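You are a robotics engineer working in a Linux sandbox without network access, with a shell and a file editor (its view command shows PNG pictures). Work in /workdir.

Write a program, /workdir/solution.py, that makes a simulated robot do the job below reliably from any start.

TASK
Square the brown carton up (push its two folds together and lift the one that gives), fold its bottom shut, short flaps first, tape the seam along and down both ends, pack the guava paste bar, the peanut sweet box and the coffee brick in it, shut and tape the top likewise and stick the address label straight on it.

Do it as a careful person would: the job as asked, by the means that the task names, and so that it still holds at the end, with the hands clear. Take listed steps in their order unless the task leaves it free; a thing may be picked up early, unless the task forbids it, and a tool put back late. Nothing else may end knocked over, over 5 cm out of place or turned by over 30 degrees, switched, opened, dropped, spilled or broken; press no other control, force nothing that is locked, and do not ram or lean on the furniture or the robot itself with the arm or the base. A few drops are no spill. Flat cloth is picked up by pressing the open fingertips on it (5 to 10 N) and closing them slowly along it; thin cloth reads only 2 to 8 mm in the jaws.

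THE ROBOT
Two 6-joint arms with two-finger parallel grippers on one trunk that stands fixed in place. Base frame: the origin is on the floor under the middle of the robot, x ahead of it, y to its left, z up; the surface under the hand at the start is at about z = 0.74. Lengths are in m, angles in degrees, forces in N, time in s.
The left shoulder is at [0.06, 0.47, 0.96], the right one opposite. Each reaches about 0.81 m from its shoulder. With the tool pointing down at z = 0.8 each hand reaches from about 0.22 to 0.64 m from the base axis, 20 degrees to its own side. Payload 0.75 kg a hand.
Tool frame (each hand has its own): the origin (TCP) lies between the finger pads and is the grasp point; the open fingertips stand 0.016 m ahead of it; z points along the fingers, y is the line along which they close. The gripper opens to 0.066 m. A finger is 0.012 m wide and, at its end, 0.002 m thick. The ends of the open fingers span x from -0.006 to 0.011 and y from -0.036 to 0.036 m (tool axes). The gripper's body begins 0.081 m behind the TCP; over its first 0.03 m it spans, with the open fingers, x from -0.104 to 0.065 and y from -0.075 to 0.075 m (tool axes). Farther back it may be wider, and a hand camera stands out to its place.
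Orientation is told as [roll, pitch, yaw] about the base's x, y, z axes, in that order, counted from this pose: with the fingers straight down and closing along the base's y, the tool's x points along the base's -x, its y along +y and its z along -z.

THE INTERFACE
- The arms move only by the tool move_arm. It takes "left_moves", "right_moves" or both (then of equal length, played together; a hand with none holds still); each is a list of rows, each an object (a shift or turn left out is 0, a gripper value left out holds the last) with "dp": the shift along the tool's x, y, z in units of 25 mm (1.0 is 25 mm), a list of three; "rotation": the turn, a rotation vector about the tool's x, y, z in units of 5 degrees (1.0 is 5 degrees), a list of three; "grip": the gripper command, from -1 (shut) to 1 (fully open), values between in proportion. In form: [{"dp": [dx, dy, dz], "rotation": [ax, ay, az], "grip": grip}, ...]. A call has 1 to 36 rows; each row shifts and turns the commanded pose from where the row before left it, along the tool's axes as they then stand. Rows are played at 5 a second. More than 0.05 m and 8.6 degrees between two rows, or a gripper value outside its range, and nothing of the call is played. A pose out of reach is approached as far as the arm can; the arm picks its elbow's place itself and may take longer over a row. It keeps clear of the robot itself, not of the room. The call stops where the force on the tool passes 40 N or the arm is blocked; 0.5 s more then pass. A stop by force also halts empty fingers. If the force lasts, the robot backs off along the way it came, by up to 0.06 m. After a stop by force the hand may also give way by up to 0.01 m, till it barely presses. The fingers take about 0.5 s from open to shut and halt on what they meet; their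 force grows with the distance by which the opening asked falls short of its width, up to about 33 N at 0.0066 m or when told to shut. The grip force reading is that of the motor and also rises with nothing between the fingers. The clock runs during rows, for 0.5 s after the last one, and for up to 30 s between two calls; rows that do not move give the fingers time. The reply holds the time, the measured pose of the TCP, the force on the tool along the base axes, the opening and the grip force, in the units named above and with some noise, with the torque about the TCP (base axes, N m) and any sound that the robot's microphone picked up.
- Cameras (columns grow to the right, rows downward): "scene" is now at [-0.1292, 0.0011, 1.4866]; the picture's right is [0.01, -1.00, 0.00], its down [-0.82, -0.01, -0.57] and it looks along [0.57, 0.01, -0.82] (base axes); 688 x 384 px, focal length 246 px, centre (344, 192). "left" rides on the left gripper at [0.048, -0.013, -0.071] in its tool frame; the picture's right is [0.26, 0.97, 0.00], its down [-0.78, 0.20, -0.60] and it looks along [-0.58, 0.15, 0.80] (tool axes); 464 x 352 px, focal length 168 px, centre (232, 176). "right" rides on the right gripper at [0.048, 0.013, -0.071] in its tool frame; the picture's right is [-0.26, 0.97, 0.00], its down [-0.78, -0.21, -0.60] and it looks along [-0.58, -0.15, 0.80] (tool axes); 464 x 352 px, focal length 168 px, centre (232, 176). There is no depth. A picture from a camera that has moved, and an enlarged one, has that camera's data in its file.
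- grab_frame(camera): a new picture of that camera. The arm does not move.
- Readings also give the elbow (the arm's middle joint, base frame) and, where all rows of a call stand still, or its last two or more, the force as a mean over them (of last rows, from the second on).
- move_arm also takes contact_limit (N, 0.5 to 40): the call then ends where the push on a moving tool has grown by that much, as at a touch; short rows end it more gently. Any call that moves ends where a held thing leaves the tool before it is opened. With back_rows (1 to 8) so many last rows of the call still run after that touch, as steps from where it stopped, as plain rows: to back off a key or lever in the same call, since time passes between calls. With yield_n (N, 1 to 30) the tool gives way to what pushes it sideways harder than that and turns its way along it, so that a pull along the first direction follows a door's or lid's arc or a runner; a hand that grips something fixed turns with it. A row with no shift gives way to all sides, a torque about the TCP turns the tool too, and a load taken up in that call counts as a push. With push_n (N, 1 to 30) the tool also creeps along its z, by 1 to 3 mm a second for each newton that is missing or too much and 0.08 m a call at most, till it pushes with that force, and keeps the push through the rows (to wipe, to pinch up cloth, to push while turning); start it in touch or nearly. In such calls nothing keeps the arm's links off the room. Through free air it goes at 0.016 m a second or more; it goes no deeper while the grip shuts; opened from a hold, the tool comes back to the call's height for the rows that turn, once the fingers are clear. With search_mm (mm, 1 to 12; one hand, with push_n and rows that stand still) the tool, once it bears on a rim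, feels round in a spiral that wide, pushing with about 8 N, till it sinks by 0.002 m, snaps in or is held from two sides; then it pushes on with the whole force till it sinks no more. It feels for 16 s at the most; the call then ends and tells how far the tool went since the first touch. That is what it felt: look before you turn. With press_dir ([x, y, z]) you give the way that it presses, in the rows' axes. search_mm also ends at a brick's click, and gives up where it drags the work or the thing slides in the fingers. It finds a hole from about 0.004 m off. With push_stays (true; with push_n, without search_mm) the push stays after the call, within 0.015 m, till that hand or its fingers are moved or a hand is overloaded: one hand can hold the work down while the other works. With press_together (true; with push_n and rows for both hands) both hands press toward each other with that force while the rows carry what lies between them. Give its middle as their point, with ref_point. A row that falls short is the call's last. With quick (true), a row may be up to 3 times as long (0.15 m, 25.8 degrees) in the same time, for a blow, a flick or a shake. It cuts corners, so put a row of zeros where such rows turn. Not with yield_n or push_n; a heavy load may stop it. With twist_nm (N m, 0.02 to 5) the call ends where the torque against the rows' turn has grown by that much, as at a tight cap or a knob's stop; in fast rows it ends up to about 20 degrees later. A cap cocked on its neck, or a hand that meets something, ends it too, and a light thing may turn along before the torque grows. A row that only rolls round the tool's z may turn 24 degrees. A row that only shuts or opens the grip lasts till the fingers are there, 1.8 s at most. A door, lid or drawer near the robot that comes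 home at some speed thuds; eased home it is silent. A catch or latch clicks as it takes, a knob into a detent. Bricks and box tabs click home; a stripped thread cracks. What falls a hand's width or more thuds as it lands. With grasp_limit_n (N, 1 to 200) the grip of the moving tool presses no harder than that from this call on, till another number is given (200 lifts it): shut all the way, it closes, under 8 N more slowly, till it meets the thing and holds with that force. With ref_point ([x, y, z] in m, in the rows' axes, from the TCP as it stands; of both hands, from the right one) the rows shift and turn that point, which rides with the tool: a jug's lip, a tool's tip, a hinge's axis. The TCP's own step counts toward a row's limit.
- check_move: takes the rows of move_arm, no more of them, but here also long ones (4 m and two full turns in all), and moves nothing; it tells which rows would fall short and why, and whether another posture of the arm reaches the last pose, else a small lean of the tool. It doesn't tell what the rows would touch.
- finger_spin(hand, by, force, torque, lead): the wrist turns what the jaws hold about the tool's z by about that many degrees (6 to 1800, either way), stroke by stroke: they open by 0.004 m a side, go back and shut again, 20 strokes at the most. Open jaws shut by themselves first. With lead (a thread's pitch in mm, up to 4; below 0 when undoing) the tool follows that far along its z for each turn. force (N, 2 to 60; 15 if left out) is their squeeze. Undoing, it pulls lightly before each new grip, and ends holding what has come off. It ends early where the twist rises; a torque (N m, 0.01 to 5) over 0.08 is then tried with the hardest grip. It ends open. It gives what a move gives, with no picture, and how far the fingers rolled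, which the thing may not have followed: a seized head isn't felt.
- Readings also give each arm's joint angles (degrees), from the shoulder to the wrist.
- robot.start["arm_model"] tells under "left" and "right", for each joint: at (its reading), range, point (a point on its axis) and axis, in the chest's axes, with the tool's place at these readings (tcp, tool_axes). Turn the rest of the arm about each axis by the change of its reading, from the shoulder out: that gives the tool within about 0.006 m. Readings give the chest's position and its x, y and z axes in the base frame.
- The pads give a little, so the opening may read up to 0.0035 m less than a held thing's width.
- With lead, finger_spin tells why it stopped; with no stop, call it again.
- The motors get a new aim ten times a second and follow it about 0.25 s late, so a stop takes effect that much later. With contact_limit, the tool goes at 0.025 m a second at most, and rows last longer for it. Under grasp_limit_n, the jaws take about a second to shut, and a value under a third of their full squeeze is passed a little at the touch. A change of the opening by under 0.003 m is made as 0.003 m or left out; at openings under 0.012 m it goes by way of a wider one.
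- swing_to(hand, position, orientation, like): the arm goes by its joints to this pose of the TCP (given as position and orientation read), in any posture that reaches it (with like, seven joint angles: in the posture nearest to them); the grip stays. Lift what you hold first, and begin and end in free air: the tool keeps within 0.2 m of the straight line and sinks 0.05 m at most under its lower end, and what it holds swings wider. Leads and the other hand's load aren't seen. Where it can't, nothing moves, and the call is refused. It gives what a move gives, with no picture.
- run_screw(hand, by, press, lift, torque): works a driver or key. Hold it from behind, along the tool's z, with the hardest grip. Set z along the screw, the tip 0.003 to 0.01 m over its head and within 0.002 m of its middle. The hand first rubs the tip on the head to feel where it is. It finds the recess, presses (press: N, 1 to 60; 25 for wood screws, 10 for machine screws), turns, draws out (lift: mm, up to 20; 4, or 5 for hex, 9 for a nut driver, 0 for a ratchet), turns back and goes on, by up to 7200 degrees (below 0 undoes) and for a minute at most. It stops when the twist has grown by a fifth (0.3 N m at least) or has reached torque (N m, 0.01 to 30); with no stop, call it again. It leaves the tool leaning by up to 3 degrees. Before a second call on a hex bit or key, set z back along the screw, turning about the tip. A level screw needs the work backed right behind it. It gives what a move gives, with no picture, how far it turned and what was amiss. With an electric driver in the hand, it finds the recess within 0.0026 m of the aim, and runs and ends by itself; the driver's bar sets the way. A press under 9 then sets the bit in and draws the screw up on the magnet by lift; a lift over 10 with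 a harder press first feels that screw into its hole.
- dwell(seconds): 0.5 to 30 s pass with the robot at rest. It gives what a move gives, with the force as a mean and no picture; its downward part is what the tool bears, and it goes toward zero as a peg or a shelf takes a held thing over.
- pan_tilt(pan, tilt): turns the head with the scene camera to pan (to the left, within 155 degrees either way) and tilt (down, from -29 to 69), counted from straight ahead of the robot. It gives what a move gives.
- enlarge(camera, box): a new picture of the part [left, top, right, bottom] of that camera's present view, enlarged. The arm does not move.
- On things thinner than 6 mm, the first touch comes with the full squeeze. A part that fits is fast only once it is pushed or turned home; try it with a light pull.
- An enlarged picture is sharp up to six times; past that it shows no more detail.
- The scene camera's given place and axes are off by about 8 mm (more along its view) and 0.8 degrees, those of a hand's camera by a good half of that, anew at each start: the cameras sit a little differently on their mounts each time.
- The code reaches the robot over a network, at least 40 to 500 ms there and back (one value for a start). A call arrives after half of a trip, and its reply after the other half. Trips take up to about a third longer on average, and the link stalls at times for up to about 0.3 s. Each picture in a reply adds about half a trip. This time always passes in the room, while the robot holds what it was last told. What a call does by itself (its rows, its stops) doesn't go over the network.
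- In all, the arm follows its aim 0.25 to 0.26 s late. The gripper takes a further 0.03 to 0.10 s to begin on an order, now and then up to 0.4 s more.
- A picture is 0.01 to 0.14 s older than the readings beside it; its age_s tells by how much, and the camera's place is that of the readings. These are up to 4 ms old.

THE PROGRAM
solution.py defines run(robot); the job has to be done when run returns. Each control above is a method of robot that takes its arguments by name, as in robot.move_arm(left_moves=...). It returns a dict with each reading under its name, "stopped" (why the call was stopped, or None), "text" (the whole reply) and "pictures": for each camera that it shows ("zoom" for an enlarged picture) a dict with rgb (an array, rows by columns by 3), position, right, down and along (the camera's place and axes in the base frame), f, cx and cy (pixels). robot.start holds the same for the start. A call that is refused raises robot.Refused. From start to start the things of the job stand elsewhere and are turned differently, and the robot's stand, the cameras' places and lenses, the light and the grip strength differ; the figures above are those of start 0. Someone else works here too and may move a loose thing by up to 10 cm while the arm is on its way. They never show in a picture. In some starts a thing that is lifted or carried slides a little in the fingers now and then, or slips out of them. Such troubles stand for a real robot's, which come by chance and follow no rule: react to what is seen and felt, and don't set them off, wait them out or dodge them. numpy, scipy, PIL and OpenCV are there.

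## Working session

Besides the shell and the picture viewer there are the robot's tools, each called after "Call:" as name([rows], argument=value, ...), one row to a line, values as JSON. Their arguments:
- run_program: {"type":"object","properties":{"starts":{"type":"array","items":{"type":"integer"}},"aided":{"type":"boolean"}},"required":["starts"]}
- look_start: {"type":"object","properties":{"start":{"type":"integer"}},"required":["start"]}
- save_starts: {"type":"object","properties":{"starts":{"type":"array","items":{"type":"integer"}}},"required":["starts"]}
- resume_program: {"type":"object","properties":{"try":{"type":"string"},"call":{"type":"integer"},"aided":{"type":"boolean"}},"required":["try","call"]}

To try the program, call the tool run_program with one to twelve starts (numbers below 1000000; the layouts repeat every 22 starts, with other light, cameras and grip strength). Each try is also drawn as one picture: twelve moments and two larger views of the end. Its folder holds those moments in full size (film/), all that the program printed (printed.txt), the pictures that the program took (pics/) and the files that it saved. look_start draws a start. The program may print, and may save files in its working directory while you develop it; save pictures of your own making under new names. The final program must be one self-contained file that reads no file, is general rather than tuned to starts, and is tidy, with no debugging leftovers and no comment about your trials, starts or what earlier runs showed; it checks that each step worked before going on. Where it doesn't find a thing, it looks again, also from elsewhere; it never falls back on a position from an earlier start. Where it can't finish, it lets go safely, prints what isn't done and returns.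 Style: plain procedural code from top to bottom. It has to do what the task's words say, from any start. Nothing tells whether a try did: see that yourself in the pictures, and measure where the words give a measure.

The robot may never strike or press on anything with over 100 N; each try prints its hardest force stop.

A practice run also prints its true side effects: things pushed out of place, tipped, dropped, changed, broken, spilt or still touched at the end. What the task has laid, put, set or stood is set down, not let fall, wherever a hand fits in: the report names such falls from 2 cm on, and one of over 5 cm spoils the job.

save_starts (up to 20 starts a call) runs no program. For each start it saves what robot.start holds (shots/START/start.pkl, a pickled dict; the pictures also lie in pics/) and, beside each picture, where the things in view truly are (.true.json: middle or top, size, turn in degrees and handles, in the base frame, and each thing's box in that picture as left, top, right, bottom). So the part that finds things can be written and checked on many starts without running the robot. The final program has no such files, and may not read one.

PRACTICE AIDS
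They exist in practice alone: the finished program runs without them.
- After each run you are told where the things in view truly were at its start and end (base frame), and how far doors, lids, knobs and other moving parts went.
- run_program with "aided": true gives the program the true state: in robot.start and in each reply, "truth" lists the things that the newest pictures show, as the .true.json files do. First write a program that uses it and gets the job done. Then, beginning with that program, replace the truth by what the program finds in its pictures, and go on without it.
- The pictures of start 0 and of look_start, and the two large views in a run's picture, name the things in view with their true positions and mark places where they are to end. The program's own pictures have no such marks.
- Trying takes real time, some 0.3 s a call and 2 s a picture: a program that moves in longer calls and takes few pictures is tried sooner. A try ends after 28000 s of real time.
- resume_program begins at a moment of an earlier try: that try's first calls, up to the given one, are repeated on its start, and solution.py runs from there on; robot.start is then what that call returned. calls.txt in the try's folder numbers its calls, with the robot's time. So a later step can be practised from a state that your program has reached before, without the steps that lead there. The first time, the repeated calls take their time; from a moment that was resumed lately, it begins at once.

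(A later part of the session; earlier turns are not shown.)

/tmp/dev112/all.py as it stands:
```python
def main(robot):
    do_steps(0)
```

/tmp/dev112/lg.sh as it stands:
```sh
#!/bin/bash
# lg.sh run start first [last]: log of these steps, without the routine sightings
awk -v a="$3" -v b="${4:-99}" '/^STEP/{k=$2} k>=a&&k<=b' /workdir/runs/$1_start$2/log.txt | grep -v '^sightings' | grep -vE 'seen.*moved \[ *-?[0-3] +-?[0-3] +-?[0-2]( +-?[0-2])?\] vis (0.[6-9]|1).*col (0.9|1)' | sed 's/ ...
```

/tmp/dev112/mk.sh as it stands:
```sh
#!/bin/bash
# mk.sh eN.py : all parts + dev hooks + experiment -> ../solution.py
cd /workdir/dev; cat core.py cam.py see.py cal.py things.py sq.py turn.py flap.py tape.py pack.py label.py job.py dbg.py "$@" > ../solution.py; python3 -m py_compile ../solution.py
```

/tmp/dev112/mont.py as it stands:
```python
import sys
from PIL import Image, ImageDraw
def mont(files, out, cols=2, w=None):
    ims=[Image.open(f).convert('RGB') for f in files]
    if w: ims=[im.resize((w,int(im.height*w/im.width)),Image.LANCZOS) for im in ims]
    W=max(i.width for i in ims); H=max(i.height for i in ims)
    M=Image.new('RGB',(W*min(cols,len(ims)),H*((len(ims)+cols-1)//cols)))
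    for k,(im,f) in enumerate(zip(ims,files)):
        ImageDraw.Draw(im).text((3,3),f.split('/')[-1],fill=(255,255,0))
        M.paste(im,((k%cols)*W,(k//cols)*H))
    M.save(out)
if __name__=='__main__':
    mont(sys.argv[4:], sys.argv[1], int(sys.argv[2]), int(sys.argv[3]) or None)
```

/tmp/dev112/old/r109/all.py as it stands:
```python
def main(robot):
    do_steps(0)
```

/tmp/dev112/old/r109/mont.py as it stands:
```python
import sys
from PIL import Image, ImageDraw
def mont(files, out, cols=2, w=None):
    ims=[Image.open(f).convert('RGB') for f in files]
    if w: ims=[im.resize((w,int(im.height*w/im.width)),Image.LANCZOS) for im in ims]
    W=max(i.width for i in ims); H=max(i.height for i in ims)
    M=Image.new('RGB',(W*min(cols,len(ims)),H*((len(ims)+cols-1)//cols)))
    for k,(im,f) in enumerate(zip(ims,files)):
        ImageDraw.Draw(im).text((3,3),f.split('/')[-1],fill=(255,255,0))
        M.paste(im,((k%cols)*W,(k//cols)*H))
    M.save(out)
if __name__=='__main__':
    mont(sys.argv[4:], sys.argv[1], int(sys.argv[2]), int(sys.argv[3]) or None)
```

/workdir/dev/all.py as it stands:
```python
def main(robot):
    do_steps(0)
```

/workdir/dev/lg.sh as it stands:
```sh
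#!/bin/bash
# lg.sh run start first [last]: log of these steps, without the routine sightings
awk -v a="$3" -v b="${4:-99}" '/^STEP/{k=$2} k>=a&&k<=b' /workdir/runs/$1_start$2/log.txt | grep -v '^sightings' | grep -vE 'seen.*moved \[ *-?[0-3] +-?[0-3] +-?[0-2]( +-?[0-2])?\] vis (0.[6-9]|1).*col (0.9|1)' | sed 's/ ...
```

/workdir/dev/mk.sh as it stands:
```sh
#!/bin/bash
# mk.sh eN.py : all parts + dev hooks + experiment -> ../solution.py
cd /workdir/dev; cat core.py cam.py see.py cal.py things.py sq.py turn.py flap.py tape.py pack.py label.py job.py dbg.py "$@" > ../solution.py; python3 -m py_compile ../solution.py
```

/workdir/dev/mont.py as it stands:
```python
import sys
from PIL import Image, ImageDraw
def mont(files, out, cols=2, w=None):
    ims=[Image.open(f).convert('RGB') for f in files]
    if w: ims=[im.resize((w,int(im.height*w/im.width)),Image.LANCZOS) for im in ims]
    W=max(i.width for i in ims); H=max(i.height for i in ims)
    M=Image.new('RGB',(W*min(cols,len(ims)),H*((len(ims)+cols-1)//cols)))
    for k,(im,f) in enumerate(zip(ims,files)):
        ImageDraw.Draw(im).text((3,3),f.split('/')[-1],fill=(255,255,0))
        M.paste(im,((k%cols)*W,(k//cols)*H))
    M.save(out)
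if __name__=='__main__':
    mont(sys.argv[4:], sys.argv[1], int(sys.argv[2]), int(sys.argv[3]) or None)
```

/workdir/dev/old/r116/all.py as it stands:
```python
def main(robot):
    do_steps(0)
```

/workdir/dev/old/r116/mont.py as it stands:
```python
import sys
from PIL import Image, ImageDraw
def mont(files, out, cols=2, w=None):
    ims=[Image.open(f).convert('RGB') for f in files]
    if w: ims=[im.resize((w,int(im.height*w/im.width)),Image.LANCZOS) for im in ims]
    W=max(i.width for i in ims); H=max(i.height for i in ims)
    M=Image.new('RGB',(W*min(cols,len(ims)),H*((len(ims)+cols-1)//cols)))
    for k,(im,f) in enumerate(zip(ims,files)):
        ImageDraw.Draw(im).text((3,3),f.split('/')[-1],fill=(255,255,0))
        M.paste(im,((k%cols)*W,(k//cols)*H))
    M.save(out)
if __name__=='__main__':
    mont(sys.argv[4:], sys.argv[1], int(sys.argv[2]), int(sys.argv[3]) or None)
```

Call:
resume_program(try="122_start42", call=537, aided=true)

```text
start 42: the program ran to its end; ended at 901 s after 105 calls; force stops 0; side effects: none; picture: runs/124_start42/film.png
truly, at the start (base frame, m): guava paste bar middle [0.335, 0.335, 0.759], turned -85.0 degrees; brown carton inside top [0.405, 0.11, 0.828], turned -90.0 degrees; peanut sweet box middle [0.44, 0.335, 0.759], turned -94.0 degrees; coffee brick middle [0.554, 0.435, 0.761], turned -74.0 degrees; address label middle [0.525, -0.43, 0.815], turned -90.0 degrees; brown carton back bottom flap middle [0.356, -0.06, 0.752], turned to 0.0 degrees (shut 90.0, open 0.0); brown carton back wall middle [0.45, -0.06, 0.752], turned to 178.0 degrees (shut 90.0, open 0.0); brown carton front bottom flap middle [0.356, 0.11, 0.742], turned to 0.0 degrees (shut 90.0, open 0.0); brown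 carton left bottom flap middle [0.36, 0.145, 0.749], turned to 0.0 degrees (shut 90.0, open 0.0); brown carton left wall middle [0.45, 0.145, 0.749], turned to 2.0 degrees (shut 90.0, open 0.0); brown carton back top flap middle [0.544, -0.06, 0.752], turned to 0.0 degrees (shut 90.0, open 0.0); brown carton front top flap middle [0.544, 0.11, 0.742], turned to 0.0 degrees (shut 90.0, open 0.0); brown carton left top flap middle [0.54, 0.145, 0.749], turned to 0.0 degrees (shut 90.0, open 0.0); red tape gun middle [0.449, -0.276, 0.769], turned 2.0 degrees
truly, at the end (base frame, m): brown carton middle [0.47, 0.04, 0.792], turned -24.0 degrees; address label middle [0.423, -0.077, 0.846], turned -113.0 degrees; label feeder middle [0.551, -0.43, 0.777], turned -90.0 degrees; red tape gun middle [0.454, -0.281, 0.769], turned 0.0 degrees
truly, parts that move: brown carton back bottom flap turns from 90 (shut) to 0 (open) degrees: 0 at the start, 0 to 90.4 on the way, 90 at the end; brown carton back wall turns from 90 (shut) to 0 (open) degrees: 178 at the start, 45 to 178 on the way, 90.1 at the end; brown carton front bottom flap turns from 90 (shut) to 0 (open) degrees: 0 at the start, -0.6 to 90.3 on the way, 90 at the end; brown carton left bottom flap turns from 90 (shut) to 0 (open) degrees: 0 at the start, 0 to 143.4 on the way, 89.7 at the end; brown carton left wall turns from 90 (shut) to 0 (open) degrees: 2 at the start, 2 to 135 on the way, 89.9 at the end; brown carton back top flap turns from 90 (shut) to 0 (open) degrees: 0 at the start, -1.3 to 90.3 on the way, 90.2 at the end; brown carton front top flap turns from 90 (shut) to 0 (open) degrees: 0 at the start, -1.1 to 90.3 on the way, 90.2 at the end; brown carton left top flap turns from 90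 (shut) to 0 (open) degrees: 0 at the start, 0 to 128.2 on the way, 89.9 at the end
ALL DONE 901s
```

```bash
cd /workdir/dev; R=../runs/124_start42; W=200 ./lg.sh 124 42 13; python3 mont.py /tmp/m.png 3 600 $R/*_down.png $R/*_anchored.png $R/*_off.png $R/*_label.png
```

```text
STEP 13 #0 784s laying the label on [[0.4034842561836555, -0.03790937684088963, 64.02512267893248], 0.1025, 90, 90, 90, [0.4534908350807707, -0.2757003532297808, 1.7756089775983743]]
carried 798s |l 363 75 829 lag -2,-2,2 F-4,3,-0 |r 515 -155 832 lag -1,1,1 F3,-0,0 br[470, 40, 792] -24.0 
 seen white1 scene [ 527 -428 0] moved [4 0 0] vis 1.00 col 1.00 spilt 0.01
 skew 30 11.96614279095212
shut 818s |r 470 -449 826 lag 0,1,-1 F-7,1,8 
 seen white1 scene [ 550 -436 1] moved [24 -8 1] vis 0.98 col 0.04 spilt 0.00
 seen stays brown5 scene [441 -42 66] moved [ 0 -2 -1] vis 0.56 col 0.95 spilt 0.00
anchored 849s |l 447 -77 864 lag 0,0,0 F-7,6,10 w32.8 |r 366 -71 867 lag -1,-6,-7 F-1,-2,-1 
off 852s |l 446 -77 861 lag 0,-0,2 F-6,6,10 w33.0 |r 328 -79 884 lag -1,-4,-11 F2,7,-6 w19.2 
STEP 14 #64 865s pressing the label down [[0.44054196877726504, -0.03929647669666723, 66.56101789556301], 0.1025, 90, 90, 90, [0.4534908350807707, -0.2757003532297808, 1.7756089775983743]]
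 seen white1 scene [428 -77 -23] moved [5 4 0] vis 1.00 col 1.00 spilt 0.00
 label [4.768 4.086 0.228]
dab 874s |r 467 -94 866 lag 2,-0,-7 F5,5,2 w43.3 
 seen white1 scene [427 -77 -23] moved [4 4 0] vis 1.00 col 1.00 spilt 0.00
 label [ 4.181 4.204 -0.031]
ALL DONE 901s
```

View /tmp/m.png

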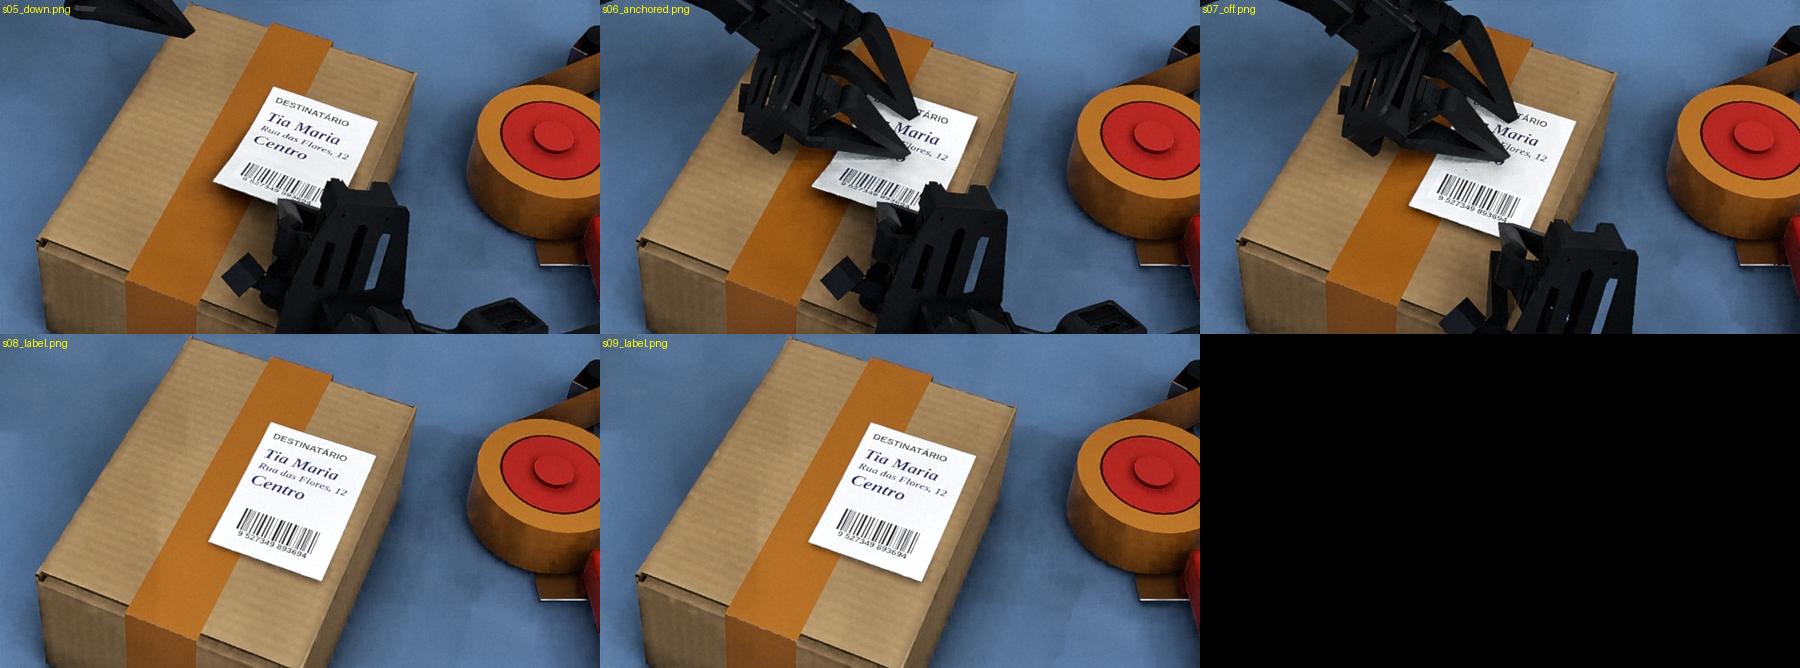

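```bash
cd /workdir/dev; ./mk.sh all.py
```

```text
(no output)
```

Call:
run_program(starts=[41,43,44,45,46,47,48,49,50,51,52,53], aided=true)

```text
start 41: the program ran to its end; ended at 964 s after 694 calls; force stops 0; side effects: none; picture: runs/125_start41/film.png
truly, at the start (base frame, m): brown carton middle [0.484, 0.077, 0.742], turned -90.0 degrees; guava paste bar middle [0.407, 0.328, 0.759], turned 85.0 degrees; brown carton inside top [0.439, 0.077, 0.828], turned -90.0 degrees; peanut sweet box middle [0.533, 0.393, 0.759], turned 80.0 degrees; coffee brick middle [0.669, 0.314, 0.761], turned 0.0 degrees; address label middle [0.608, -0.496, 0.815], turned -87.0 degrees; brown carton back bottom flap middle [0.39, -0.093, 0.752], turned to 0.0 degrees (shut 90.0, open 0.0); brown carton back wall middle [0.484, -0.093, 0.752], turned to 178.0 degrees (shut 90.0, open 0.0); brown carton front bottom flap middle [0.39, 0.077, 0.742], turned to 0.0 degrees (shut 90.0, open 0.0); brown carton left bottom flap middle [0.394, 0.112, 0.749], turned to 0.0 degrees (shut 90.0, open 0.0); brown carton left wall middle [0.484, 0.112, 0.749], turned to 2.0 degrees (shut 90.0, open 0.0); brown carton back top flap middle [0.578, -0.093, 0.752], turned to 0.0 degrees (shut 90.0, open 0.0); brown carton front top flap middle [0.578, 0.077, 0.742], turned to 0.0 degrees (shut 90.0, open 0.0); brown carton left top flap middle [0.574, 0.112, 0.749], turned to 0.0 degrees (shut 90.0, open 0.0); red tape gun middle [0.514, -0.317, 0.769], turned 12.0 degrees
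truly, at the end (base frame, m): brown carton middle [0.475, 0.039, 0.792], turned -23.0 degrees; guava paste bar middle [0.522, -0.062, 0.766], turned 68.0 degrees; brown carton inside top [0.441, -0.041, 0.748], turned -23.0 degrees; peanut sweet box middle [0.364, 0.004, 0.766], turned 65.0 degrees; coffee brick middle [0.447, -0.032, 0.764], turned 67.0 degrees; address label middle [0.431, -0.077, 0.845], turned -113.0 degrees; label feeder middle [0.634, -0.495, 0.777], turned -87.0 degrees; red tape gun middle [0.524, -0.324, 0.769], turned 5.0 degrees
truly, parts that move: brown carton back bottom flap turns from 90 (shut) to 0 (open) degrees: 0 at the start, 0 to 90.4 on the way, 90 at the end; brown carton back wall turns from 90 (shut) to 0 (open) degrees: 178 at the start, 45 to 178 on the way, 90.3 at the end; brown carton front bottom flap turns from 90 (shut) to 0 (open) degrees: 0 at the start, 0 to 90.3 on the way, 90 at the end; brown carton left bottom flap turns from 90 (shut) to 0 (open) degrees: 0 at the start, 0 to 143.6 on the way, 89.7 at the end; brown carton left wall turns from 90 (shut) to 0 (open) degrees: 2 at the start, 2 to 135 on the way, 89.7 at the end; brown carton back top flap turns from 90 (shut) to 0 (open) degrees: 0 at the start, -2.1 to 90.3 on the way, 90.1 at the end; brown carton front top flap turns from 90 (shut) to 0 (open) degrees: 0 at the start, -0.6 to 90.3 on the way, 90.2 at the end; brown carton left top flap turns from 90 (shut) to 0 (open) degrees: 0 at the start, 0 to 128.4 on the way, 89.9 at the end
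TROUBLE #332 481s a move was cut short (stopped in row 4 (left hand): the held thing left the tool) | pack:1468 pick:1410
ALL DONE 964s

start 43: the program ran to its end; ended at 1081 s after 688 calls; force stops 0; side effects: none; picture: runs/125_start43/film.png
truly, at the start (base frame, m): brown carton middle [0.5, 0.06, 0.742], turned -90.0 degrees; guava paste bar middle [0.394, 0.377, 0.759], turned -115.0 degrees; brown carton inside top [0.455, 0.06, 0.828], turned -90.0 degrees; peanut sweet box middle [0.613, 0.382, 0.759], turned 148.0 degrees; coffee brick middle [0.683, 0.232, 0.761], turned -99.0 degrees; address label middle [0.575, -0.48, 0.815], turned -90.0 degrees; brown carton back bottom flap middle [0.406, -0.11, 0.752], turned to 0.0 degrees (shut 90.0, open 0.0); brown carton left bottom flap middle [0.41, 0.095, 0.749], turned to 0.0 degrees (shut 90.0, open 0.0); brown carton back wall middle [0.5, -0.11, 0.752], turned to 178.0 degrees (shut 90.0, open 0.0); brown carton front bottom flap middle [0.406, 0.06, 0.742], turned to 0.0 degrees (shut 90.0, open 0.0); brown carton left wall middle [0.5, 0.095, 0.749], turned to 2.0 degrees (shut 90.0, open 0.0); brown carton left top flap middle [0.59, 0.095, 0.749], turned to 0.0 degrees (shut 90.0, open 0.0); brown carton back top flap middle [0.594, -0.11, 0.752], turned to 0.0 degrees (shut 90.0, open 0.0); brown carton front top flap middle [0.594, 0.06, 0.742], turned to 0.0 degrees (shut 90.0, open 0.0); red tape gun middle [0.499, -0.326, 0.769], turned 2.0 degrees
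truly, at the end (base frame, m): brown carton middle [0.475, 0.043, 0.792], turned -24.0 degrees; guava paste bar middle [0.52, -0.06, 0.766], turned 71.0 degrees; brown carton inside top [0.44, -0.036, 0.748], turned -24.0 degrees; peanut sweet box middle [0.365, 0.005, 0.766], turned -111.0 degrees; coffee brick middle [0.445, -0.022, 0.764], turned 67.0 degrees; address label middle [0.423, -0.07, 0.845], turned -112.0 degrees; label feeder middle [0.601, -0.48, 0.777], turned -90.0 degrees; red tape gun middle [0.503, -0.329, 0.769], turned 0.0 degrees
truly, parts that move: brown carton back bottom flap turns from 90 (shut) to 0 (open) degrees: 0 at the start, 0 to 90.4 on the way, 90 at the end; brown carton left bottom flap turns from 90 (shut) to 0 (open) degrees: 0 at the start, 0 to 143.6 on the way, 89.7 at the end; brown carton back wall turns from 90 (shut) to 0 (open) degrees: 178 at the start, 45 to 178 on the way, 90.3 at the end; brown carton front bottom flap turns from 90 (shut) to 0 (open) degrees: 0 at the start, -0.2 to 90.4 on the way, 90 at the end; brown carton left wall turns from 90 (shut) to 0 (open) degrees: 2 at the start, 2 to 135 on the way, 89.7 at the end; brown carton left top flap turns from 90 (shut) to 0 (open) degrees: 0 at the start, 0 to 128 on the way, 89.9 at the end; brown carton back top flap turns from 90 (shut) to 0 (open) degrees: 0 at the start, -1.7 to 90.3 on the way, 90.2 at the end; brown carton front top flap turns from 90 (shut) to 0 (open) degrees: 0 at the start, -1.4 to 90.3 on the way, 90.2 at the end
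TROUBLE #371 591s something was moved while the hand was on its way | pack:1468 pick:1392 draw_near:1374 stays:732
ALL DONE 1080s

start 44: the program ran to its end; ended at 918 s after 633 calls; force stops 0; side effects: none; picture: runs/125_start44/film.png
truly, at the start (base frame, m): brown carton middle [0.45, 0.11, 0.742], turned -90.0 degrees; guava paste bar middle [0.307, 0.355, 0.759], turned 1.0 degrees; brown carton inside top [0.405, 0.11, 0.828], turned -90.0 degrees; peanut sweet box middle [0.461, 0.325, 0.759], turned -27.0 degrees; coffee brick middle [0.645, 0.319, 0.761], turned 19.0 degrees; address label middle [0.525, -0.43, 0.815], turned -90.0 degrees; brown carton back bottom flap middle [0.356, -0.06, 0.752], turned to 0.0 degrees (shut 90.0, open 0.0); brown carton front bottom flap middle [0.356, 0.11, 0.742], turned to 0.0 degrees (shut 90.0, open 0.0); brown carton back wall middle [0.45, -0.06, 0.752], turned to 178.0 degrees (shut 90.0, open 0.0); brown carton left bottom flap middle [0.36, 0.145, 0.749], turned to 0.0 degrees (shut 90.0, open 0.0); brown carton left wall middle [0.45, 0.145, 0.749], turned to 2.0 degrees (shut 90.0, open 0.0); brown carton left top flap middle [0.54, 0.145, 0.749], turned to 0.0 degrees (shut 90.0, open 0.0); brown carton back top flap middle [0.544, -0.06, 0.752], turned to 0.0 degrees (shut 90.0, open 0.0); brown carton front top flap middle [0.544, 0.11, 0.742], turned to 0.0 degrees (shut 90.0, open 0.0); red tape gun middle [0.449, -0.276, 0.769], turned 2.0 degrees
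truly, at the end (base frame, m): brown carton middle [0.467, 0.042, 0.792], turned -23.0 degrees; guava paste bar middle [0.515, -0.058, 0.766], turned -112.0 degrees; brown carton inside top [0.432, -0.037, 0.748], turned -23.0 degrees; peanut sweet box middle [0.461, 0.325, 0.759], turned -27.0 degrees; coffee brick middle [0.437, -0.027, 0.764], turned 68.0 degrees; address label middle [0.42, -0.076, 0.845], turned -113.0 degrees; label feeder middle [0.551, -0.43, 0.777], turned -90.0 degrees; red tape gun middle [0.467, -0.278, 0.769], turned 0.0 degrees
truly, parts that move: brown carton back bottom flap turns from 90 (shut) to 0 (open) degrees: 0 at the start, 0 to 90.4 on the way, 90 at the end; brown carton front bottom flap turns from 90 (shut) to 0 (open) degrees: 0 at the start, 0 to 90.3 on the way, 90 at the end; brown carton back wall turns from 90 (shut) to 0 (open) degrees: 178 at the start, 45 to 178 on the way, 89.8 at the end; brown carton left bottom flap turns from 90 (shut) to 0 (open) degrees: 0 at the start, 0 to 144.2 on the way, 89.7 at the end; brown carton left wall turns from 90 (shut) to 0 (open) degrees: 2 at the start, 2 to 135 on the way, 90.2 at the end; brown carton left top flap turns from 90 (shut) to 0 (open) degrees: 0 at the start, 0 to 143.9 on the way, 89.9 at the end; brown carton back top flap turns from 90 (shut) to 0 (open) degrees: 0 at the start, -1.1 to 90.3 on the way, 90.2 at the end; brown carton front top flap turns from 90 (shut) to 0 (open) degrees: 0 at the start, -0.2 to 90.3 on the way, 90.2 at the end
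TROUBLE #332 490s a move was cut short (stopped in row 4 (left hand): the held thing left the tool) | pack:1468 pick:1410
ALL DONE 917s

start 45: the program ran to its end; ended at 1106 s after 772 calls; force stops 1, the hardest at 40 N; side effects: none; picture: runs/125_start45/film.png
truly, at the start (base frame, m): guava paste bar middle [0.355, 0.343, 0.759], turned 89.0 degrees; brown carton inside top [0.455, 0.06, 0.828], turned -90.0 degrees; peanut sweet box middle [0.623, 0.376, 0.759], turned -100.0 degrees; coffee brick middle [0.682, 0.245, 0.761], turned 6.0 degrees; address label middle [0.575, -0.48, 0.815], turned -90.0 degrees; brown carton back bottom flap middle [0.406, -0.11, 0.752], turned to 0.0 degrees (shut 90.0, open 0.0); brown carton front bottom flap middle [0.406, 0.06, 0.742], turned to 0.0 degrees (shut 90.0, open 0.0); brown carton left bottom flap middle [0.41, 0.095, 0.749], turned to 0.0 degrees (shut 90.0, open 0.0); brown carton back wall middle [0.5, -0.11, 0.752], turned to 178.0 degrees (shut 90.0, open 0.0); brown carton left wall middle [0.5, 0.095, 0.749], turned to 2.0 degrees (shut 90.0, open 0.0)
truly, at the end (base frame, m): brown carton middle [0.504, 0.003, 0.792], turned -86.0 degrees; guava paste bar middle [0.434, -0.077, 0.766], turned 3.0 degrees; brown carton inside top [0.417, -0.003, 0.748], turned -86.0 degrees; peanut sweet box middle [0.429, 0.089, 0.766], turned -176.0 degrees; coffee brick middle [0.435, -0.003, 0.765], turned 3.0 degrees; address label middle [0.574, -0.482, 0.815], turned -89.0 degrees; label feeder middle [0.6, -0.482, 0.777], turned -89.0 degrees; red tape gun middle [0.507, -0.325, 0.769], turned 3.0 degrees
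truly, parts that move: brown carton back bottom flap turns from 90 (shut) to 0 (open) degrees: 0 at the start, 0 to 90.3 on the way, 90 at the end; brown carton front bottom flap turns from 90 (shut) to 0 (open) degrees: 0 at the start, -0.8 to 90.3 on the way, 90 at the end; brown carton left bottom flap turns from 90 (shut) to 0 (open) degrees: 0 at the start, 0 to 143.8 on the way, 89.7 at the end; brown carton back wall turns from 90 (shut) to 0 (open) degrees: 178 at the start, 45 to 178 on the way, 89.9 at the end; brown carton left wall turns from 90 (shut) to 0 (open) degrees: 2 at the start, 2 to 135 on the way, 90.1 at the end; brown carton right wall turns from 90 (shut) to 0 (open) degrees: 2 at the start, 2 to 135 on the way, 90.1 at the end; brown carton right top flap turns from 90 (shut) to 0 (open) degrees: -0 at the start, -0.1 to 128.3 on the way, 77.3 at the end; brown carton back top flap turns from 90 (shut) to 0 (open) degrees: 0 at the start, -1.1 to 52.7 on the way, 11 at the end
TROUBLE #212 308s a move was cut short (stopped in row 28 (right hand): the held thing left the tool) | tape:1336 run_tape:1278
TROUBLE #225 319s the tape gun is not between the fingers | tape:1333 take_gun:1199
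TROUBLE #240 334s the tape gun is not between the fingers | tape:1333 take_gun:1199
TROUBLE #255 350s a move was cut short (stopped in row 9 (right hand): the force on the tool passed its limit at 40 N (the readings are from after the stop)) | tape:1333 take_gun:1203
TROUBLE #546 766s a move was cut short (stopped in row 2 (left hand): the arm was blocked (hand on something outside)) | fold_long:1118 <genexpr>:1118 folds:1101
TROUBLE #614 868s the short flaps do not go down | fold_long:1107 fold_short:1056
TROUBLE #642 907s a move was cut short (stopped in row 2 (left hand): the arm was blocked (hand on something outside)) | fold_long:1118 <genexpr>:1118 folds:1101
TROUBLE #693 988s the short flaps do not go down | fold_long:1107 fold_short:1056
TROUBLE #721 1026s the long flaps jam on the short ones | fold_long:1118
ABORT step 11 Trouble('the short flaps do not go down') fold_long:1107 fold_short:1056

start 46: the program ran to its end; ended at 934 s after 633 calls; force stops 0; side effects: none; picture: runs/125_start46/film.png
truly, at the start (base frame, m): brown carton middle [0.357, 0.129, 0.742], turned -83.0 degrees; guava paste bar middle [0.324, 0.401, 0.759], turned 149.0 degrees; brown carton inside top [0.313, 0.124, 0.828], turned -83.0 degrees; peanut sweet box middle [0.45, 0.343, 0.759], turned -88.0 degrees; coffee brick middle [0.685, 0.3, 0.761], turned 19.0 degrees; address label middle [0.424, -0.438, 0.815], turned -117.0 degrees; brown carton back wall middle [0.378, -0.039, 0.752], turned to 178.0 degrees (shut 90.0, open 0.0); brown carton back bottom flap middle [0.285, -0.05, 0.752], turned to 0.0 degrees (shut 90.0, open 0.0); brown carton back top flap middle [0.471, -0.028, 0.752], turned to 0.0 degrees (shut 90.0, open 0.0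); brown carton front bottom flap middle [0.264, 0.118, 0.742], turned to 0.0 degrees (shut 90.0, open 0.0); brown carton left wall middle [0.353, 0.164, 0.749], turned to 2.0 degrees (shut 90.0, open 0.0); brown carton left bottom flap middle [0.264, 0.153, 0.749], turned to 0.0 degrees (shut 90.0, open 0.0); brown carton front top flap middle [0.451, 0.141, 0.742], turned to 0.0 degrees (shut 90.0, open 0.0); brown carton left top flap middle [0.442, 0.175, 0.749], turned to 0.0 degrees (shut 90.0, open 0.0); red tape gun middle [0.434, -0.256, 0.769], turned -5.0 degrees; leaflet middle [0.74, -0.115, 0.873], turned -94.0 degrees
truly, at the end (base frame, m): brown carton middle [0.472, 0.039, 0.792], turned -23.0 degrees; guava paste bar middle [0.525, -0.063, 0.766], turned -114.0 degrees; brown carton inside top [0.438, -0.041, 0.748], turned -23.0 degrees; peanut sweet box middle [0.371, 0.0, 0.766], turned -107.0 degrees; coffee brick middle [0.448, -0.026, 0.764], turned 69.0 degrees; address label middle [0.422, -0.084, 0.845], turned -113.0 degrees; label feeder middle [0.447, -0.449, 0.777], turned -117.0 degrees; red tape gun middle [0.441, -0.257, 0.769], turned -6.0 degrees
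truly, parts that move: brown carton back wall turns from 90 (shut) to 0 (open) degrees: 178 at the start, 45 to 178 on the way, 90.1 at the end; brown carton back bottom flap turns from 90 (shut) to 0 (open) degrees: 0 at the start, 0 to 90.3 on the way, 90 at the end; brown carton back top flap turns from 90 (shut) to 0 (open) degrees: 0 at the start, -2.6 to 90.3 on the way, 90.1 at the end; brown carton front bottom flap turns from 90 (shut) to 0 (open) degrees: 0 at the start, 0 to 90.3 on the way, 90 at the end; brown carton left wall turns from 90 (shut) to 0 (open) degrees: 2 at the start, 2 to 135 on the way, 89.9 at the end; brown carton left bottom flap turns from 90 (shut) to 0 (open) degrees: 0 at the start, 0 to 143.8 on the way, 89.7 at the end; brown carton front top flap turns from 90 (shut) to 0 (open) degrees: 0 at the start, -1.5 to 90.3 on the way, 90.2 at the end; brown carton left top flap turns from 90 (shut) to 0 (open) degrees: 0 at the start, 0 to 128 on the way, 89.9 at the end
TROUBLE #373 548s the coffee brick is not in the carton | pack:1470
ALL DONE 933s

start 47: the program ran to its end; ended at 1022 s after 692 calls; force stops 1, the hardest at 40 N; side effects: yd carton back top is still touched; yd carton front top is still touched; picture: runs/125_start47/film.png
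truly, at the start (base frame, m): guava paste bar middle [0.385, 0.406, 0.759], turned 57.0 degrees; brown carton inside top [0.391, 0.114, 0.828], turned -96.0 degrees; peanut sweet box middle [0.532, 0.4, 0.759], turned -79.0 degrees; coffee brick middle [0.676, 0.302, 0.761], turned 1.0 degrees; address label middle [0.487, -0.466, 0.815], turned -85.0 degrees; brown carton back bottom flap middle [0.325, -0.05, 0.752], turned to 0.0 degrees (shut 90.0, open 0.0); brown carton back wall middle [0.418, -0.059, 0.752], turned to 178.0 degrees (shut 90.0, open 0.0); brown carton left bottom flap middle [0.35, 0.154, 0.749], turned to 0.0 degrees (shut 90.0, open 0.0); brown carton back top flap middle [0.512, -0.069, 0.752], turned to 0.0 degrees (shut 90.0, open 0.0); brown carton front bottom flap middle [0.342, 0.119, 0.742], turned to 0.0 degrees (shut 90.0, open 0.0); brown carton left wall middle [0.439, 0.145, 0.749], turned to 2.0 degrees (shut 90.0, open 0.0); brown carton front top flap middle [0.529, 0.1, 0.742], turned to 0.0 degrees (shut 90.0, open 0.0); brown carton left top flap middle [0.529, 0.135, 0.749], turned to 0.0 degrees (shut 90.0, open 0.0); red tape gun middle [0.556, -0.304, 0.769], turned 4.0 degrees
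truly, at the end (base frame, m): brown carton middle [0.449, 0.034, 0.792], turned -29.0 degrees; guava paste bar middle [0.491, -0.073, 0.766], turned -123.0 degrees; brown carton inside top [0.407, -0.042, 0.748], turned -29.0 degrees; peanut sweet box middle [0.338, 0.007, 0.766], turned 63.0 degrees; coffee brick middle [0.416, -0.028, 0.764], turned 62.0 degrees; address label middle [0.487, -0.466, 0.815], turned -85.0 degrees; brown carton left top flap middle [0.338, -0.005, 0.839], turned to 90.0 degrees (shut 90.0, open 0.0); brown carton left wall middle [0.3, 0.016, 0.792], turned to 90.0 degrees (shut 90.0, open 0.0); brown carton back top flap middle [0.386, -0.081, 0.843], turned to 90.3 degrees (shut 90.0, open 0.0); brown carton front top flap middle [0.428, -0.004, 0.843], turned to 90.3 degrees (shut 90.0, open 0.0); brown carton left bottom flap middle [0.338, -0.005, 0.745], turned to 89.7 degrees (shut 90.0, open 0.0); brown carton back wall middle [0.366, -0.118, 0.792], turned to 90.0 degrees (shut 90.0, open 0.0); brown carton back bottom flap middle [0.386, -0.081, 0.742], turned to 90.0 degrees (shut 90.0, open 0.0); brown carton front bottom flap middle [0.428, -0.004, 0.742], turned to 90.0 degrees (shut 90.0, open 0.0); brown carton right top flap middle [0.477, -0.08, 0.839], turned to 90.0 degrees (shut 90.0, open 0.0); red tape gun middle [0.561, -0.305, 0.769], turned 3.0 degrees
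truly, parts that move: brown carton back bottom flap turns from 90 (shut) to 0 (open) degrees: 0 at the start, 0 to 90.4 on the way, 90 at the end; brown carton back wall turns from 90 (shut) to 0 (open) degrees: 178 at the start, 45 to 178 on the way, 90 at the end; brown carton left bottom flap turns from 90 (shut) to 0 (open) degrees: 0 at the start, 0 to 144 on the way, 89.7 at the end; brown carton back top flap turns from 90 (shut) to 0 (open) degrees: 0 at the start, -0.9 to 90.3 on the way, 90.3 at the end; brown carton front bottom flap turns from 90 (shut) to 0 (open) degrees: 0 at the start, -0.1 to 90.3 on the way, 90 at the end; brown carton left wall turns from 90 (shut) to 0 (open) degrees: 2 at the start, 2 to 135 on the way, 90 at the end; brown carton front top flap turns from 90 (shut) to 0 (open) degrees: 0 at the start, -1.5 to 90.3 on the way, 90.3 at the end; brown carton left top flap turns from 90 (shut) to 0 (open) degrees: 0 at the start, -0.4 to 128 on the way, 90 at the end
TROUBLE #68 80s a move was cut short (stopped in row 3 (right hand): the force on the tool passed its limit at 40 N (the readings are from after the stop)) | square:894 open_up:860
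TROUBLE #507 722s the carton has shifted | tape:1336 run_tape:1281 find_seam:1251
TROUBLE #544 782s the carton has shifted | tape:1336 run_tape:1281 find_seam:1251
TROUBLE #581 842s the carton has shifted | tape:1336 run_tape:1281 find_seam:1251
TROUBLE #618 902s the carton has shifted | tape:1336 run_tape:1281 find_seam:1251
TROUBLE #655 962s the carton has shifted | tape:1336 run_tape:1281 find_seam:1251
ABORT step 12 Trouble('the carton has shifted') tape:1336 run_tape:1281 find_seam:1251

start 48: the program ran to its end; ended at 1046 s after 730 calls; force stops 0; side effects: none; picture: runs/125_start48/film.png
truly, at the start (base frame, m): guava paste bar middle [0.325, 0.411, 0.759], turned 55.0 degrees; brown carton inside top [0.389, 0.145, 0.828], turned -94.0 degrees; peanut sweet box middle [0.444, 0.364, 0.759], turned -106.0 degrees; coffee brick middle [0.563, 0.363, 0.761], turned 105.0 degrees; address label middle [0.525, -0.43, 0.815], turned -90.0 degrees; brown carton back bottom flap middle [0.329, -0.021, 0.752], turned to 0.0 degrees (shut 90.0, open 0.0); brown carton back wall middle [0.422, -0.027, 0.752], turned to 178.0 degrees (shut 90.0, open 0.0); brown carton back top flap middle [0.516, -0.033, 0.752], turned to 0.0 degrees (shut 90.0, open 0.0); brown carton front bottom flap middle [0.34, 0.148, 0.742], turned to 0.0 degrees (shut 90.0, open 0.0); brown carton left bottom flap middle [0.346, 0.183, 0.749], turned to 0.0 degrees (shut 90.0, open 0.0); brown carton left wall middle [0.435, 0.177, 0.749], turned to 2.0 degrees (shut 90.0, open 0.0); brown carton front top flap middle [0.527, 0.136, 0.742], turned to 0.0 degrees (shut 90.0, open 0.0); red tape gun middle [0.449, -0.276, 0.769], turned 2.0 degrees; brown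 carton left top flap middle [0.525, 0.172, 0.749], turned to 0.0 degrees (shut 90.0, open 0.0)
truly, at the end (base frame, m): brown carton middle [0.472, 0.037, 0.792], turned -24.0 degrees; guava paste bar middle [0.514, -0.066, 0.766], turned -111.0 degrees; brown carton inside top [0.437, -0.042, 0.748], turned -24.0 degrees; peanut sweet box middle [0.36, 0.004, 0.766], turned -114.0 degrees; coffee brick middle [0.44, -0.029, 0.764], turned -113.0 degrees; address label middle [0.422, -0.073, 0.845], turned -114.0 degrees; label feeder middle [0.551, -0.43, 0.777], turned -90.0 degrees; red tape gun middle [0.456, -0.278, 0.769], turned 1.0 degrees
truly, parts that move: brown carton back bottom flap turns from 90 (shut) to 0 (open) degrees: 0 at the start, 0 to 90.4 on the way, 90 at the end; brown carton back wall turns from 90 (shut) to 0 (open) degrees: 178 at the start, 45 to 178 on the way, 89.3 at the end; brown carton back top flap turns from 90 (shut) to 0 (open) degrees: 0 at the start, -1.4 to 90.3 on the way, 90.2 at the end; brown carton front bottom flap turns from 90 (shut) to 0 (open) degrees: 0 at the start, 0 to 90.3 on the way, 90 at the end; brown carton left bottom flap turns from 90 (shut) to 0 (open) degrees: 0 at the start, 0 to 143.8 on the way, 89.7 at the end; brown carton left wall turns from 90 (shut) to 0 (open) degrees: 2 at the start, 2 to 135 on the way, 90.7 at the end; brown carton front top flap turns from 90 (shut) to 0 (open) degrees: 0 at the start, -1.5 to 90.3 on the way, 90.2 at the end; brown carton left top flap turns from 90 (shut) to 0 (open) degrees: 0 at the start, 0 to 129.7 on the way, 89.9 at the end
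TROUBLE #259 384s the tape is not all along the seam and down both ends | tape:1342
ALL DONE 1046s

start 49: the program ran to its end; ended at 1178 s after 650 calls; force stops 0; side effects: none; picture: runs/125_start49/film.png
truly, at the start (base frame, m): brown carton middle [0.386, 0.149, 0.742], turned -90.0 degrees; guava paste bar middle [0.328, 0.419, 0.759], turned 126.0 degrees; brown carton inside top [0.342, 0.149, 0.828], turned -90.0 degrees; peanut sweet box middle [0.555, 0.333, 0.759], turned -58.0 degrees; coffee brick middle [0.679, 0.294, 0.761], turned -110.0 degrees; address label middle [0.41, -0.486, 0.815], turned -89.0 degrees; brown carton back wall middle [0.387, -0.021, 0.752], turned to 178.0 degrees (shut 90.0, open 0.0); brown carton back bottom flap middle [0.293, -0.021, 0.752], turned to 0.0 degrees (shut 90.0, open 0.0); brown carton back top flap middle [0.481, -0.02, 0.752], turned to 0.0 degrees (shut 90.0, open 0.0); brown carton front bottom flap middle [0.293, 0.148, 0.742], turned to 0.0 degrees (shut 90.0, open 0.0); brown carton left wall middle [0.386, 0.184, 0.749], turned to 2.0 degrees (shut 90.0, open 0.0); brown carton left bottom flap middle [0.296, 0.184, 0.749], turned to 0.0 degrees (shut 90.0, open 0.0); brown carton front top flap middle [0.48, 0.149, 0.742], turned to 0.0 degrees (shut 90.0, open 0.0); brown carton left top flap middle [0.476, 0.185, 0.749], turned to 0.0 degrees (shut 90.0, open 0.0); red tape gun middle [0.495, -0.309, 0.769], turned -5.0 degrees
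truly, at the end (base frame, m): brown carton middle [0.475, 0.038, 0.792], turned -25.0 degrees; guava paste bar middle [0.52, -0.069, 0.766], turned 64.0 degrees; brown carton inside top [0.438, -0.04, 0.748], turned -25.0 degrees; peanut sweet box middle [0.367, 0.001, 0.766], turned 70.0 degrees; coffee brick middle [0.445, -0.028, 0.764], turned 65.0 degrees; address label middle [0.425, -0.081, 0.845], turned -114.0 degrees; label feeder middle [0.436, -0.485, 0.777], turned -89.0 degrees; red tape gun middle [0.503, -0.31, 0.769], turned -7.0 degrees
truly, parts that move: brown carton back wall turns from 90 (shut) to 0 (open) degrees: 178 at the start, 45 to 178 on the way, 90.1 at the end; brown carton back bottom flap turns from 90 (shut) to 0 (open) degrees: 0 at the start, 0 to 90.4 on the way, 90 at the end; brown carton back top flap turns from 90 (shut) to 0 (open) degrees: 0 at the start, -1.9 to 90.3 on the way, 90.1 at the end; brown carton front bottom flap turns from 90 (shut) to 0 (open) degrees: 0 at the start, 0 to 90.3 on the way, 90 at the end; brown carton left wall turns from 90 (shut) to 0 (open) degrees: 2 at the start, 2 to 135 on the way, 89.9 at the end; brown carton left bottom flap turns from 90 (shut) to 0 (open) degrees: 0 at the start, 0 to 143.6 on the way, 89.7 at the end; brown carton front top flap turns from 90 (shut) to 0 (open) degrees: 0 at the start, -1.5 to 90.3 on the way, 90.2 at the end; brown carton left top flap turns from 90 (shut) to 0 (open) degrees: 0 at the start, 0 to 128 on the way, 89.9 at the end
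TROUBLE #324 601s the peanut sweet box is not in the carton | pack:1470
ALL DONE 1176s

start 50: the program ran to its end; ended at 922 s after 635 calls; force stops 0; side effects: none; picture: runs/125_start50/film.png
truly, at the start (base frame, m): brown carton middle [0.461, 0.108, 0.742], turned -82.0 degrees; guava paste bar middle [0.322, 0.361, 0.759], turned 90.0 degrees; brown carton inside top [0.417, 0.102, 0.828], turned -82.0 degrees; peanut sweet box middle [0.41, 0.406, 0.759], turned 96.0 degrees; coffee brick middle [0.54, 0.374, 0.761], turned 62.0 degrees; address label middle [0.533, -0.461, 0.815], turned -83.0 degrees; brown carton back bottom flap middle [0.392, -0.073, 0.752], turned to 0.0 degrees (shut 90.0, open 0.0); brown carton back wall middle [0.485, -0.06, 0.752], turned to 178.0 degrees (shut 90.0, open 0.0); brown carton front bottom flap middle [0.368, 0.095, 0.742], turned to 0.0 degrees (shut 90.0, open 0.0); brown carton left bottom flap middle [0.367, 0.13, 0.749], turned to 0.0 degrees (shut 90.0, open 0.0); brown carton left wall middle [0.456, 0.143, 0.749], turned to 2.0 degrees (shut 90.0, open 0.0); brown carton back top flap middle [0.578, -0.047, 0.752], turned to 0.0 degrees (shut 90.0, open 0.0); red tape gun middle [0.485, -0.266, 0.769], turned -11.0 degrees; brown carton left top flap middle [0.545, 0.156, 0.749], turned to 0.0 degrees (shut 90.0, open 0.0); brown carton front top flap middle [0.554, 0.122, 0.742], turned to 0.0 degrees (shut 90.0, open 0.0)
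truly, at the end (base frame, m): brown carton middle [0.469, 0.043, 0.792], turned -23.0 degrees; guava paste bar middle [0.519, -0.061, 0.766], turned 66.0 degrees; brown carton inside top [0.434, -0.036, 0.748], turned -23.0 degrees; peanut sweet box middle [0.358, 0.009, 0.766], turned 66.0 degrees; coffee brick middle [0.438, -0.026, 0.764], turned 67.0 degrees; address label middle [0.423, -0.073, 0.845], turned -112.0 degrees; label feeder middle [0.559, -0.458, 0.777], turned -83.0 degrees; red tape gun middle [0.492, -0.27, 0.769], turned -13.0 degrees
truly, parts that move: brown carton back bottom flap turns from 90 (shut) to 0 (open) degrees: 0 at the start, 0 to 90.3 on the way, 90 at the end; brown carton back wall turns from 90 (shut) to 0 (open) degrees: 178 at the start, 45 to 178 on the way, 89 at the end; brown carton front bottom flap turns from 90 (shut) to 0 (open) degrees: 0 at the start, -1 to 90.3 on the way, 90 at the end; brown carton left bottom flap turns from 90 (shut) to 0 (open) degrees: 0 at the start, 0 to 143 on the way, 89.7 at the end; brown carton left wall turns from 90 (shut) to 0 (open) degrees: 2 at the start, 2 to 135 on the way, 91 at the end; brown carton back top flap turns from 90 (shut) to 0 (open) degrees: 0 at the start, -1.7 to 90.3 on the way, 90 at the end; brown carton left top flap turns from 90 (shut) to 0 (open) degrees: 0 at the start, 0 to 129.1 on the way, 89.9 at the end; brown carton front top flap turns from 90 (shut) to 0 (open) degrees: 0 at the start, -1.3 to 90.3 on the way, 90.2 at the end
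ALL DONE 921s

start 51: the program ran to its end; ended at 722 s after 504 calls; force stops 0; side effects: none; picture: runs/125_start51/film.png
truly, at the start (base frame, m): brown carton middle [0.45, 0.095, 0.742], turned -83.0 degrees; guava paste bar middle [0.316, 0.414, 0.759], turned 84.0 degrees; brown carton inside top [0.406, 0.09, 0.828], turned -83.0 degrees; peanut sweet box middle [0.42, 0.452, 0.759], turned 100.0 degrees; coffee brick middle [0.518, 0.393, 0.761], turned -95.0 degrees; address label middle [0.484, -0.43, 0.815], turned -83.0 degrees; brown carton back bottom flap middle [0.377, -0.085, 0.752], turned to 0.0 degrees (shut 90.0, open 0.0); brown carton front bottom flap middle [0.357, 0.084, 0.742], turned to 0.0 degrees (shut 90.0, open 0.0); brown carton left bottom flap middle [0.357, 0.119, 0.749], turned to 0.0 degrees (shut 90.0, open 0.0); brown carton back wall middle [0.47, -0.074, 0.752], turned to 178.0 degrees (shut 90.0, open 0.0); brown carton left wall middle [0.446, 0.13, 0.749], turned to 2.0 degrees (shut 90.0, open 0.0); brown carton back top flap middle [0.563, -0.063, 0.752], turned to 0.0 degrees (shut 90.0, open 0.0); brown carton front top flap middle [0.543, 0.106, 0.742], turned to 0.0 degrees (shut 90.0, open 0.0); brown carton left top flap middle [0.536, 0.14, 0.749], turned to 0.0 degrees (shut 90.0, open 0.0); red tape gun middle [0.496, -0.256, 0.769], turned -5.0 degrees; leaflet middle [0.742, 0.103, 0.873], turned -82.0 degrees
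truly, at the end (base frame, m): brown carton middle [0.521, 0.003, 0.792], turned -94.0 degrees; guava paste bar middle [0.445, -0.079, 0.766], turned 0.0 degrees; brown carton inside top [0.435, 0.009, 0.748], turned -94.0 degrees; peanut sweet box middle [0.449, 0.087, 0.766], turned -1.0 degrees; coffee brick middle [0.45, 0.005, 0.765], turned -3.0 degrees; address label middle [0.484, -0.43, 0.815], turned -83.0 degrees; label feeder middle [0.51, -0.427, 0.777], turned -83.0 degrees; red tape gun middle [0.504, -0.255, 0.769], turned -6.0 degrees
truly, parts that move: brown carton back bottom flap turns from 90 (shut) to 0 (open) degrees: 0 at the start, 0 to 90.3 on the way, 90.2 at the end; brown carton front bottom flap turns from 90 (shut) to 0 (open) degrees: 0 at the start, 0 to 90.3 on the way, 90.1 at the end; brown carton left bottom flap turns from 90 (shut) to 0 (open) degrees: 0 at the start, -0.1 to 143.4 on the way, 89.9 at the end; brown carton back wall turns from 90 (shut) to 0 (open) degrees: 178 at the start, 45 to 178 on the way, 91.2 at the end; brown carton left wall turns from 90 (shut) to 0 (open) degrees: 2 at the start, 2 to 135 on the way, 88.8 at the end; brown carton back top flap turns from 90 (shut) to 0 (open) degrees: 0 at the start, -2.5 to 1.6 on the way, -0.1 at the end; brown carton front top flap turns from 90 (shut) to 0 (open) degrees: 0 at the start, -1.5 to 3.2 on the way, -1.5 at the end; brown carton left top flap turns from 90 (shut) to 0 (open) degrees: 0 at the start, -0.1 to 0 on the way, -0.1 at the end
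TROUBLE #374 589s the coffee brick is not in the carton | pack:1470
TROUBLE #400 616s the coffee brick is nowhere to be seen | pack:1468 pick:1390 find_ware:698 find:694
TROUBLE #426 642s the coffee brick is nowhere to be seen | pack:1468 pick:1390 find_ware:698 find:694
TROUBLE #452 669s the coffee brick is nowhere to be seen | pack:1468 pick:1390 find_ware:698 find:694
TROUBLE #478 696s the coffee brick is nowhere to be seen | pack:1468 pick:1390 find_ware:698 find:694
ABORT step 9 Trouble('the coffee brick is nowhere to be seen') pack:1468 pick:1390 find_ware:698 find:694

start 52: the program ran to its end; ended at 942 s after 614 calls; force stops 0; side effects: none; picture: runs/125_start52/film.png
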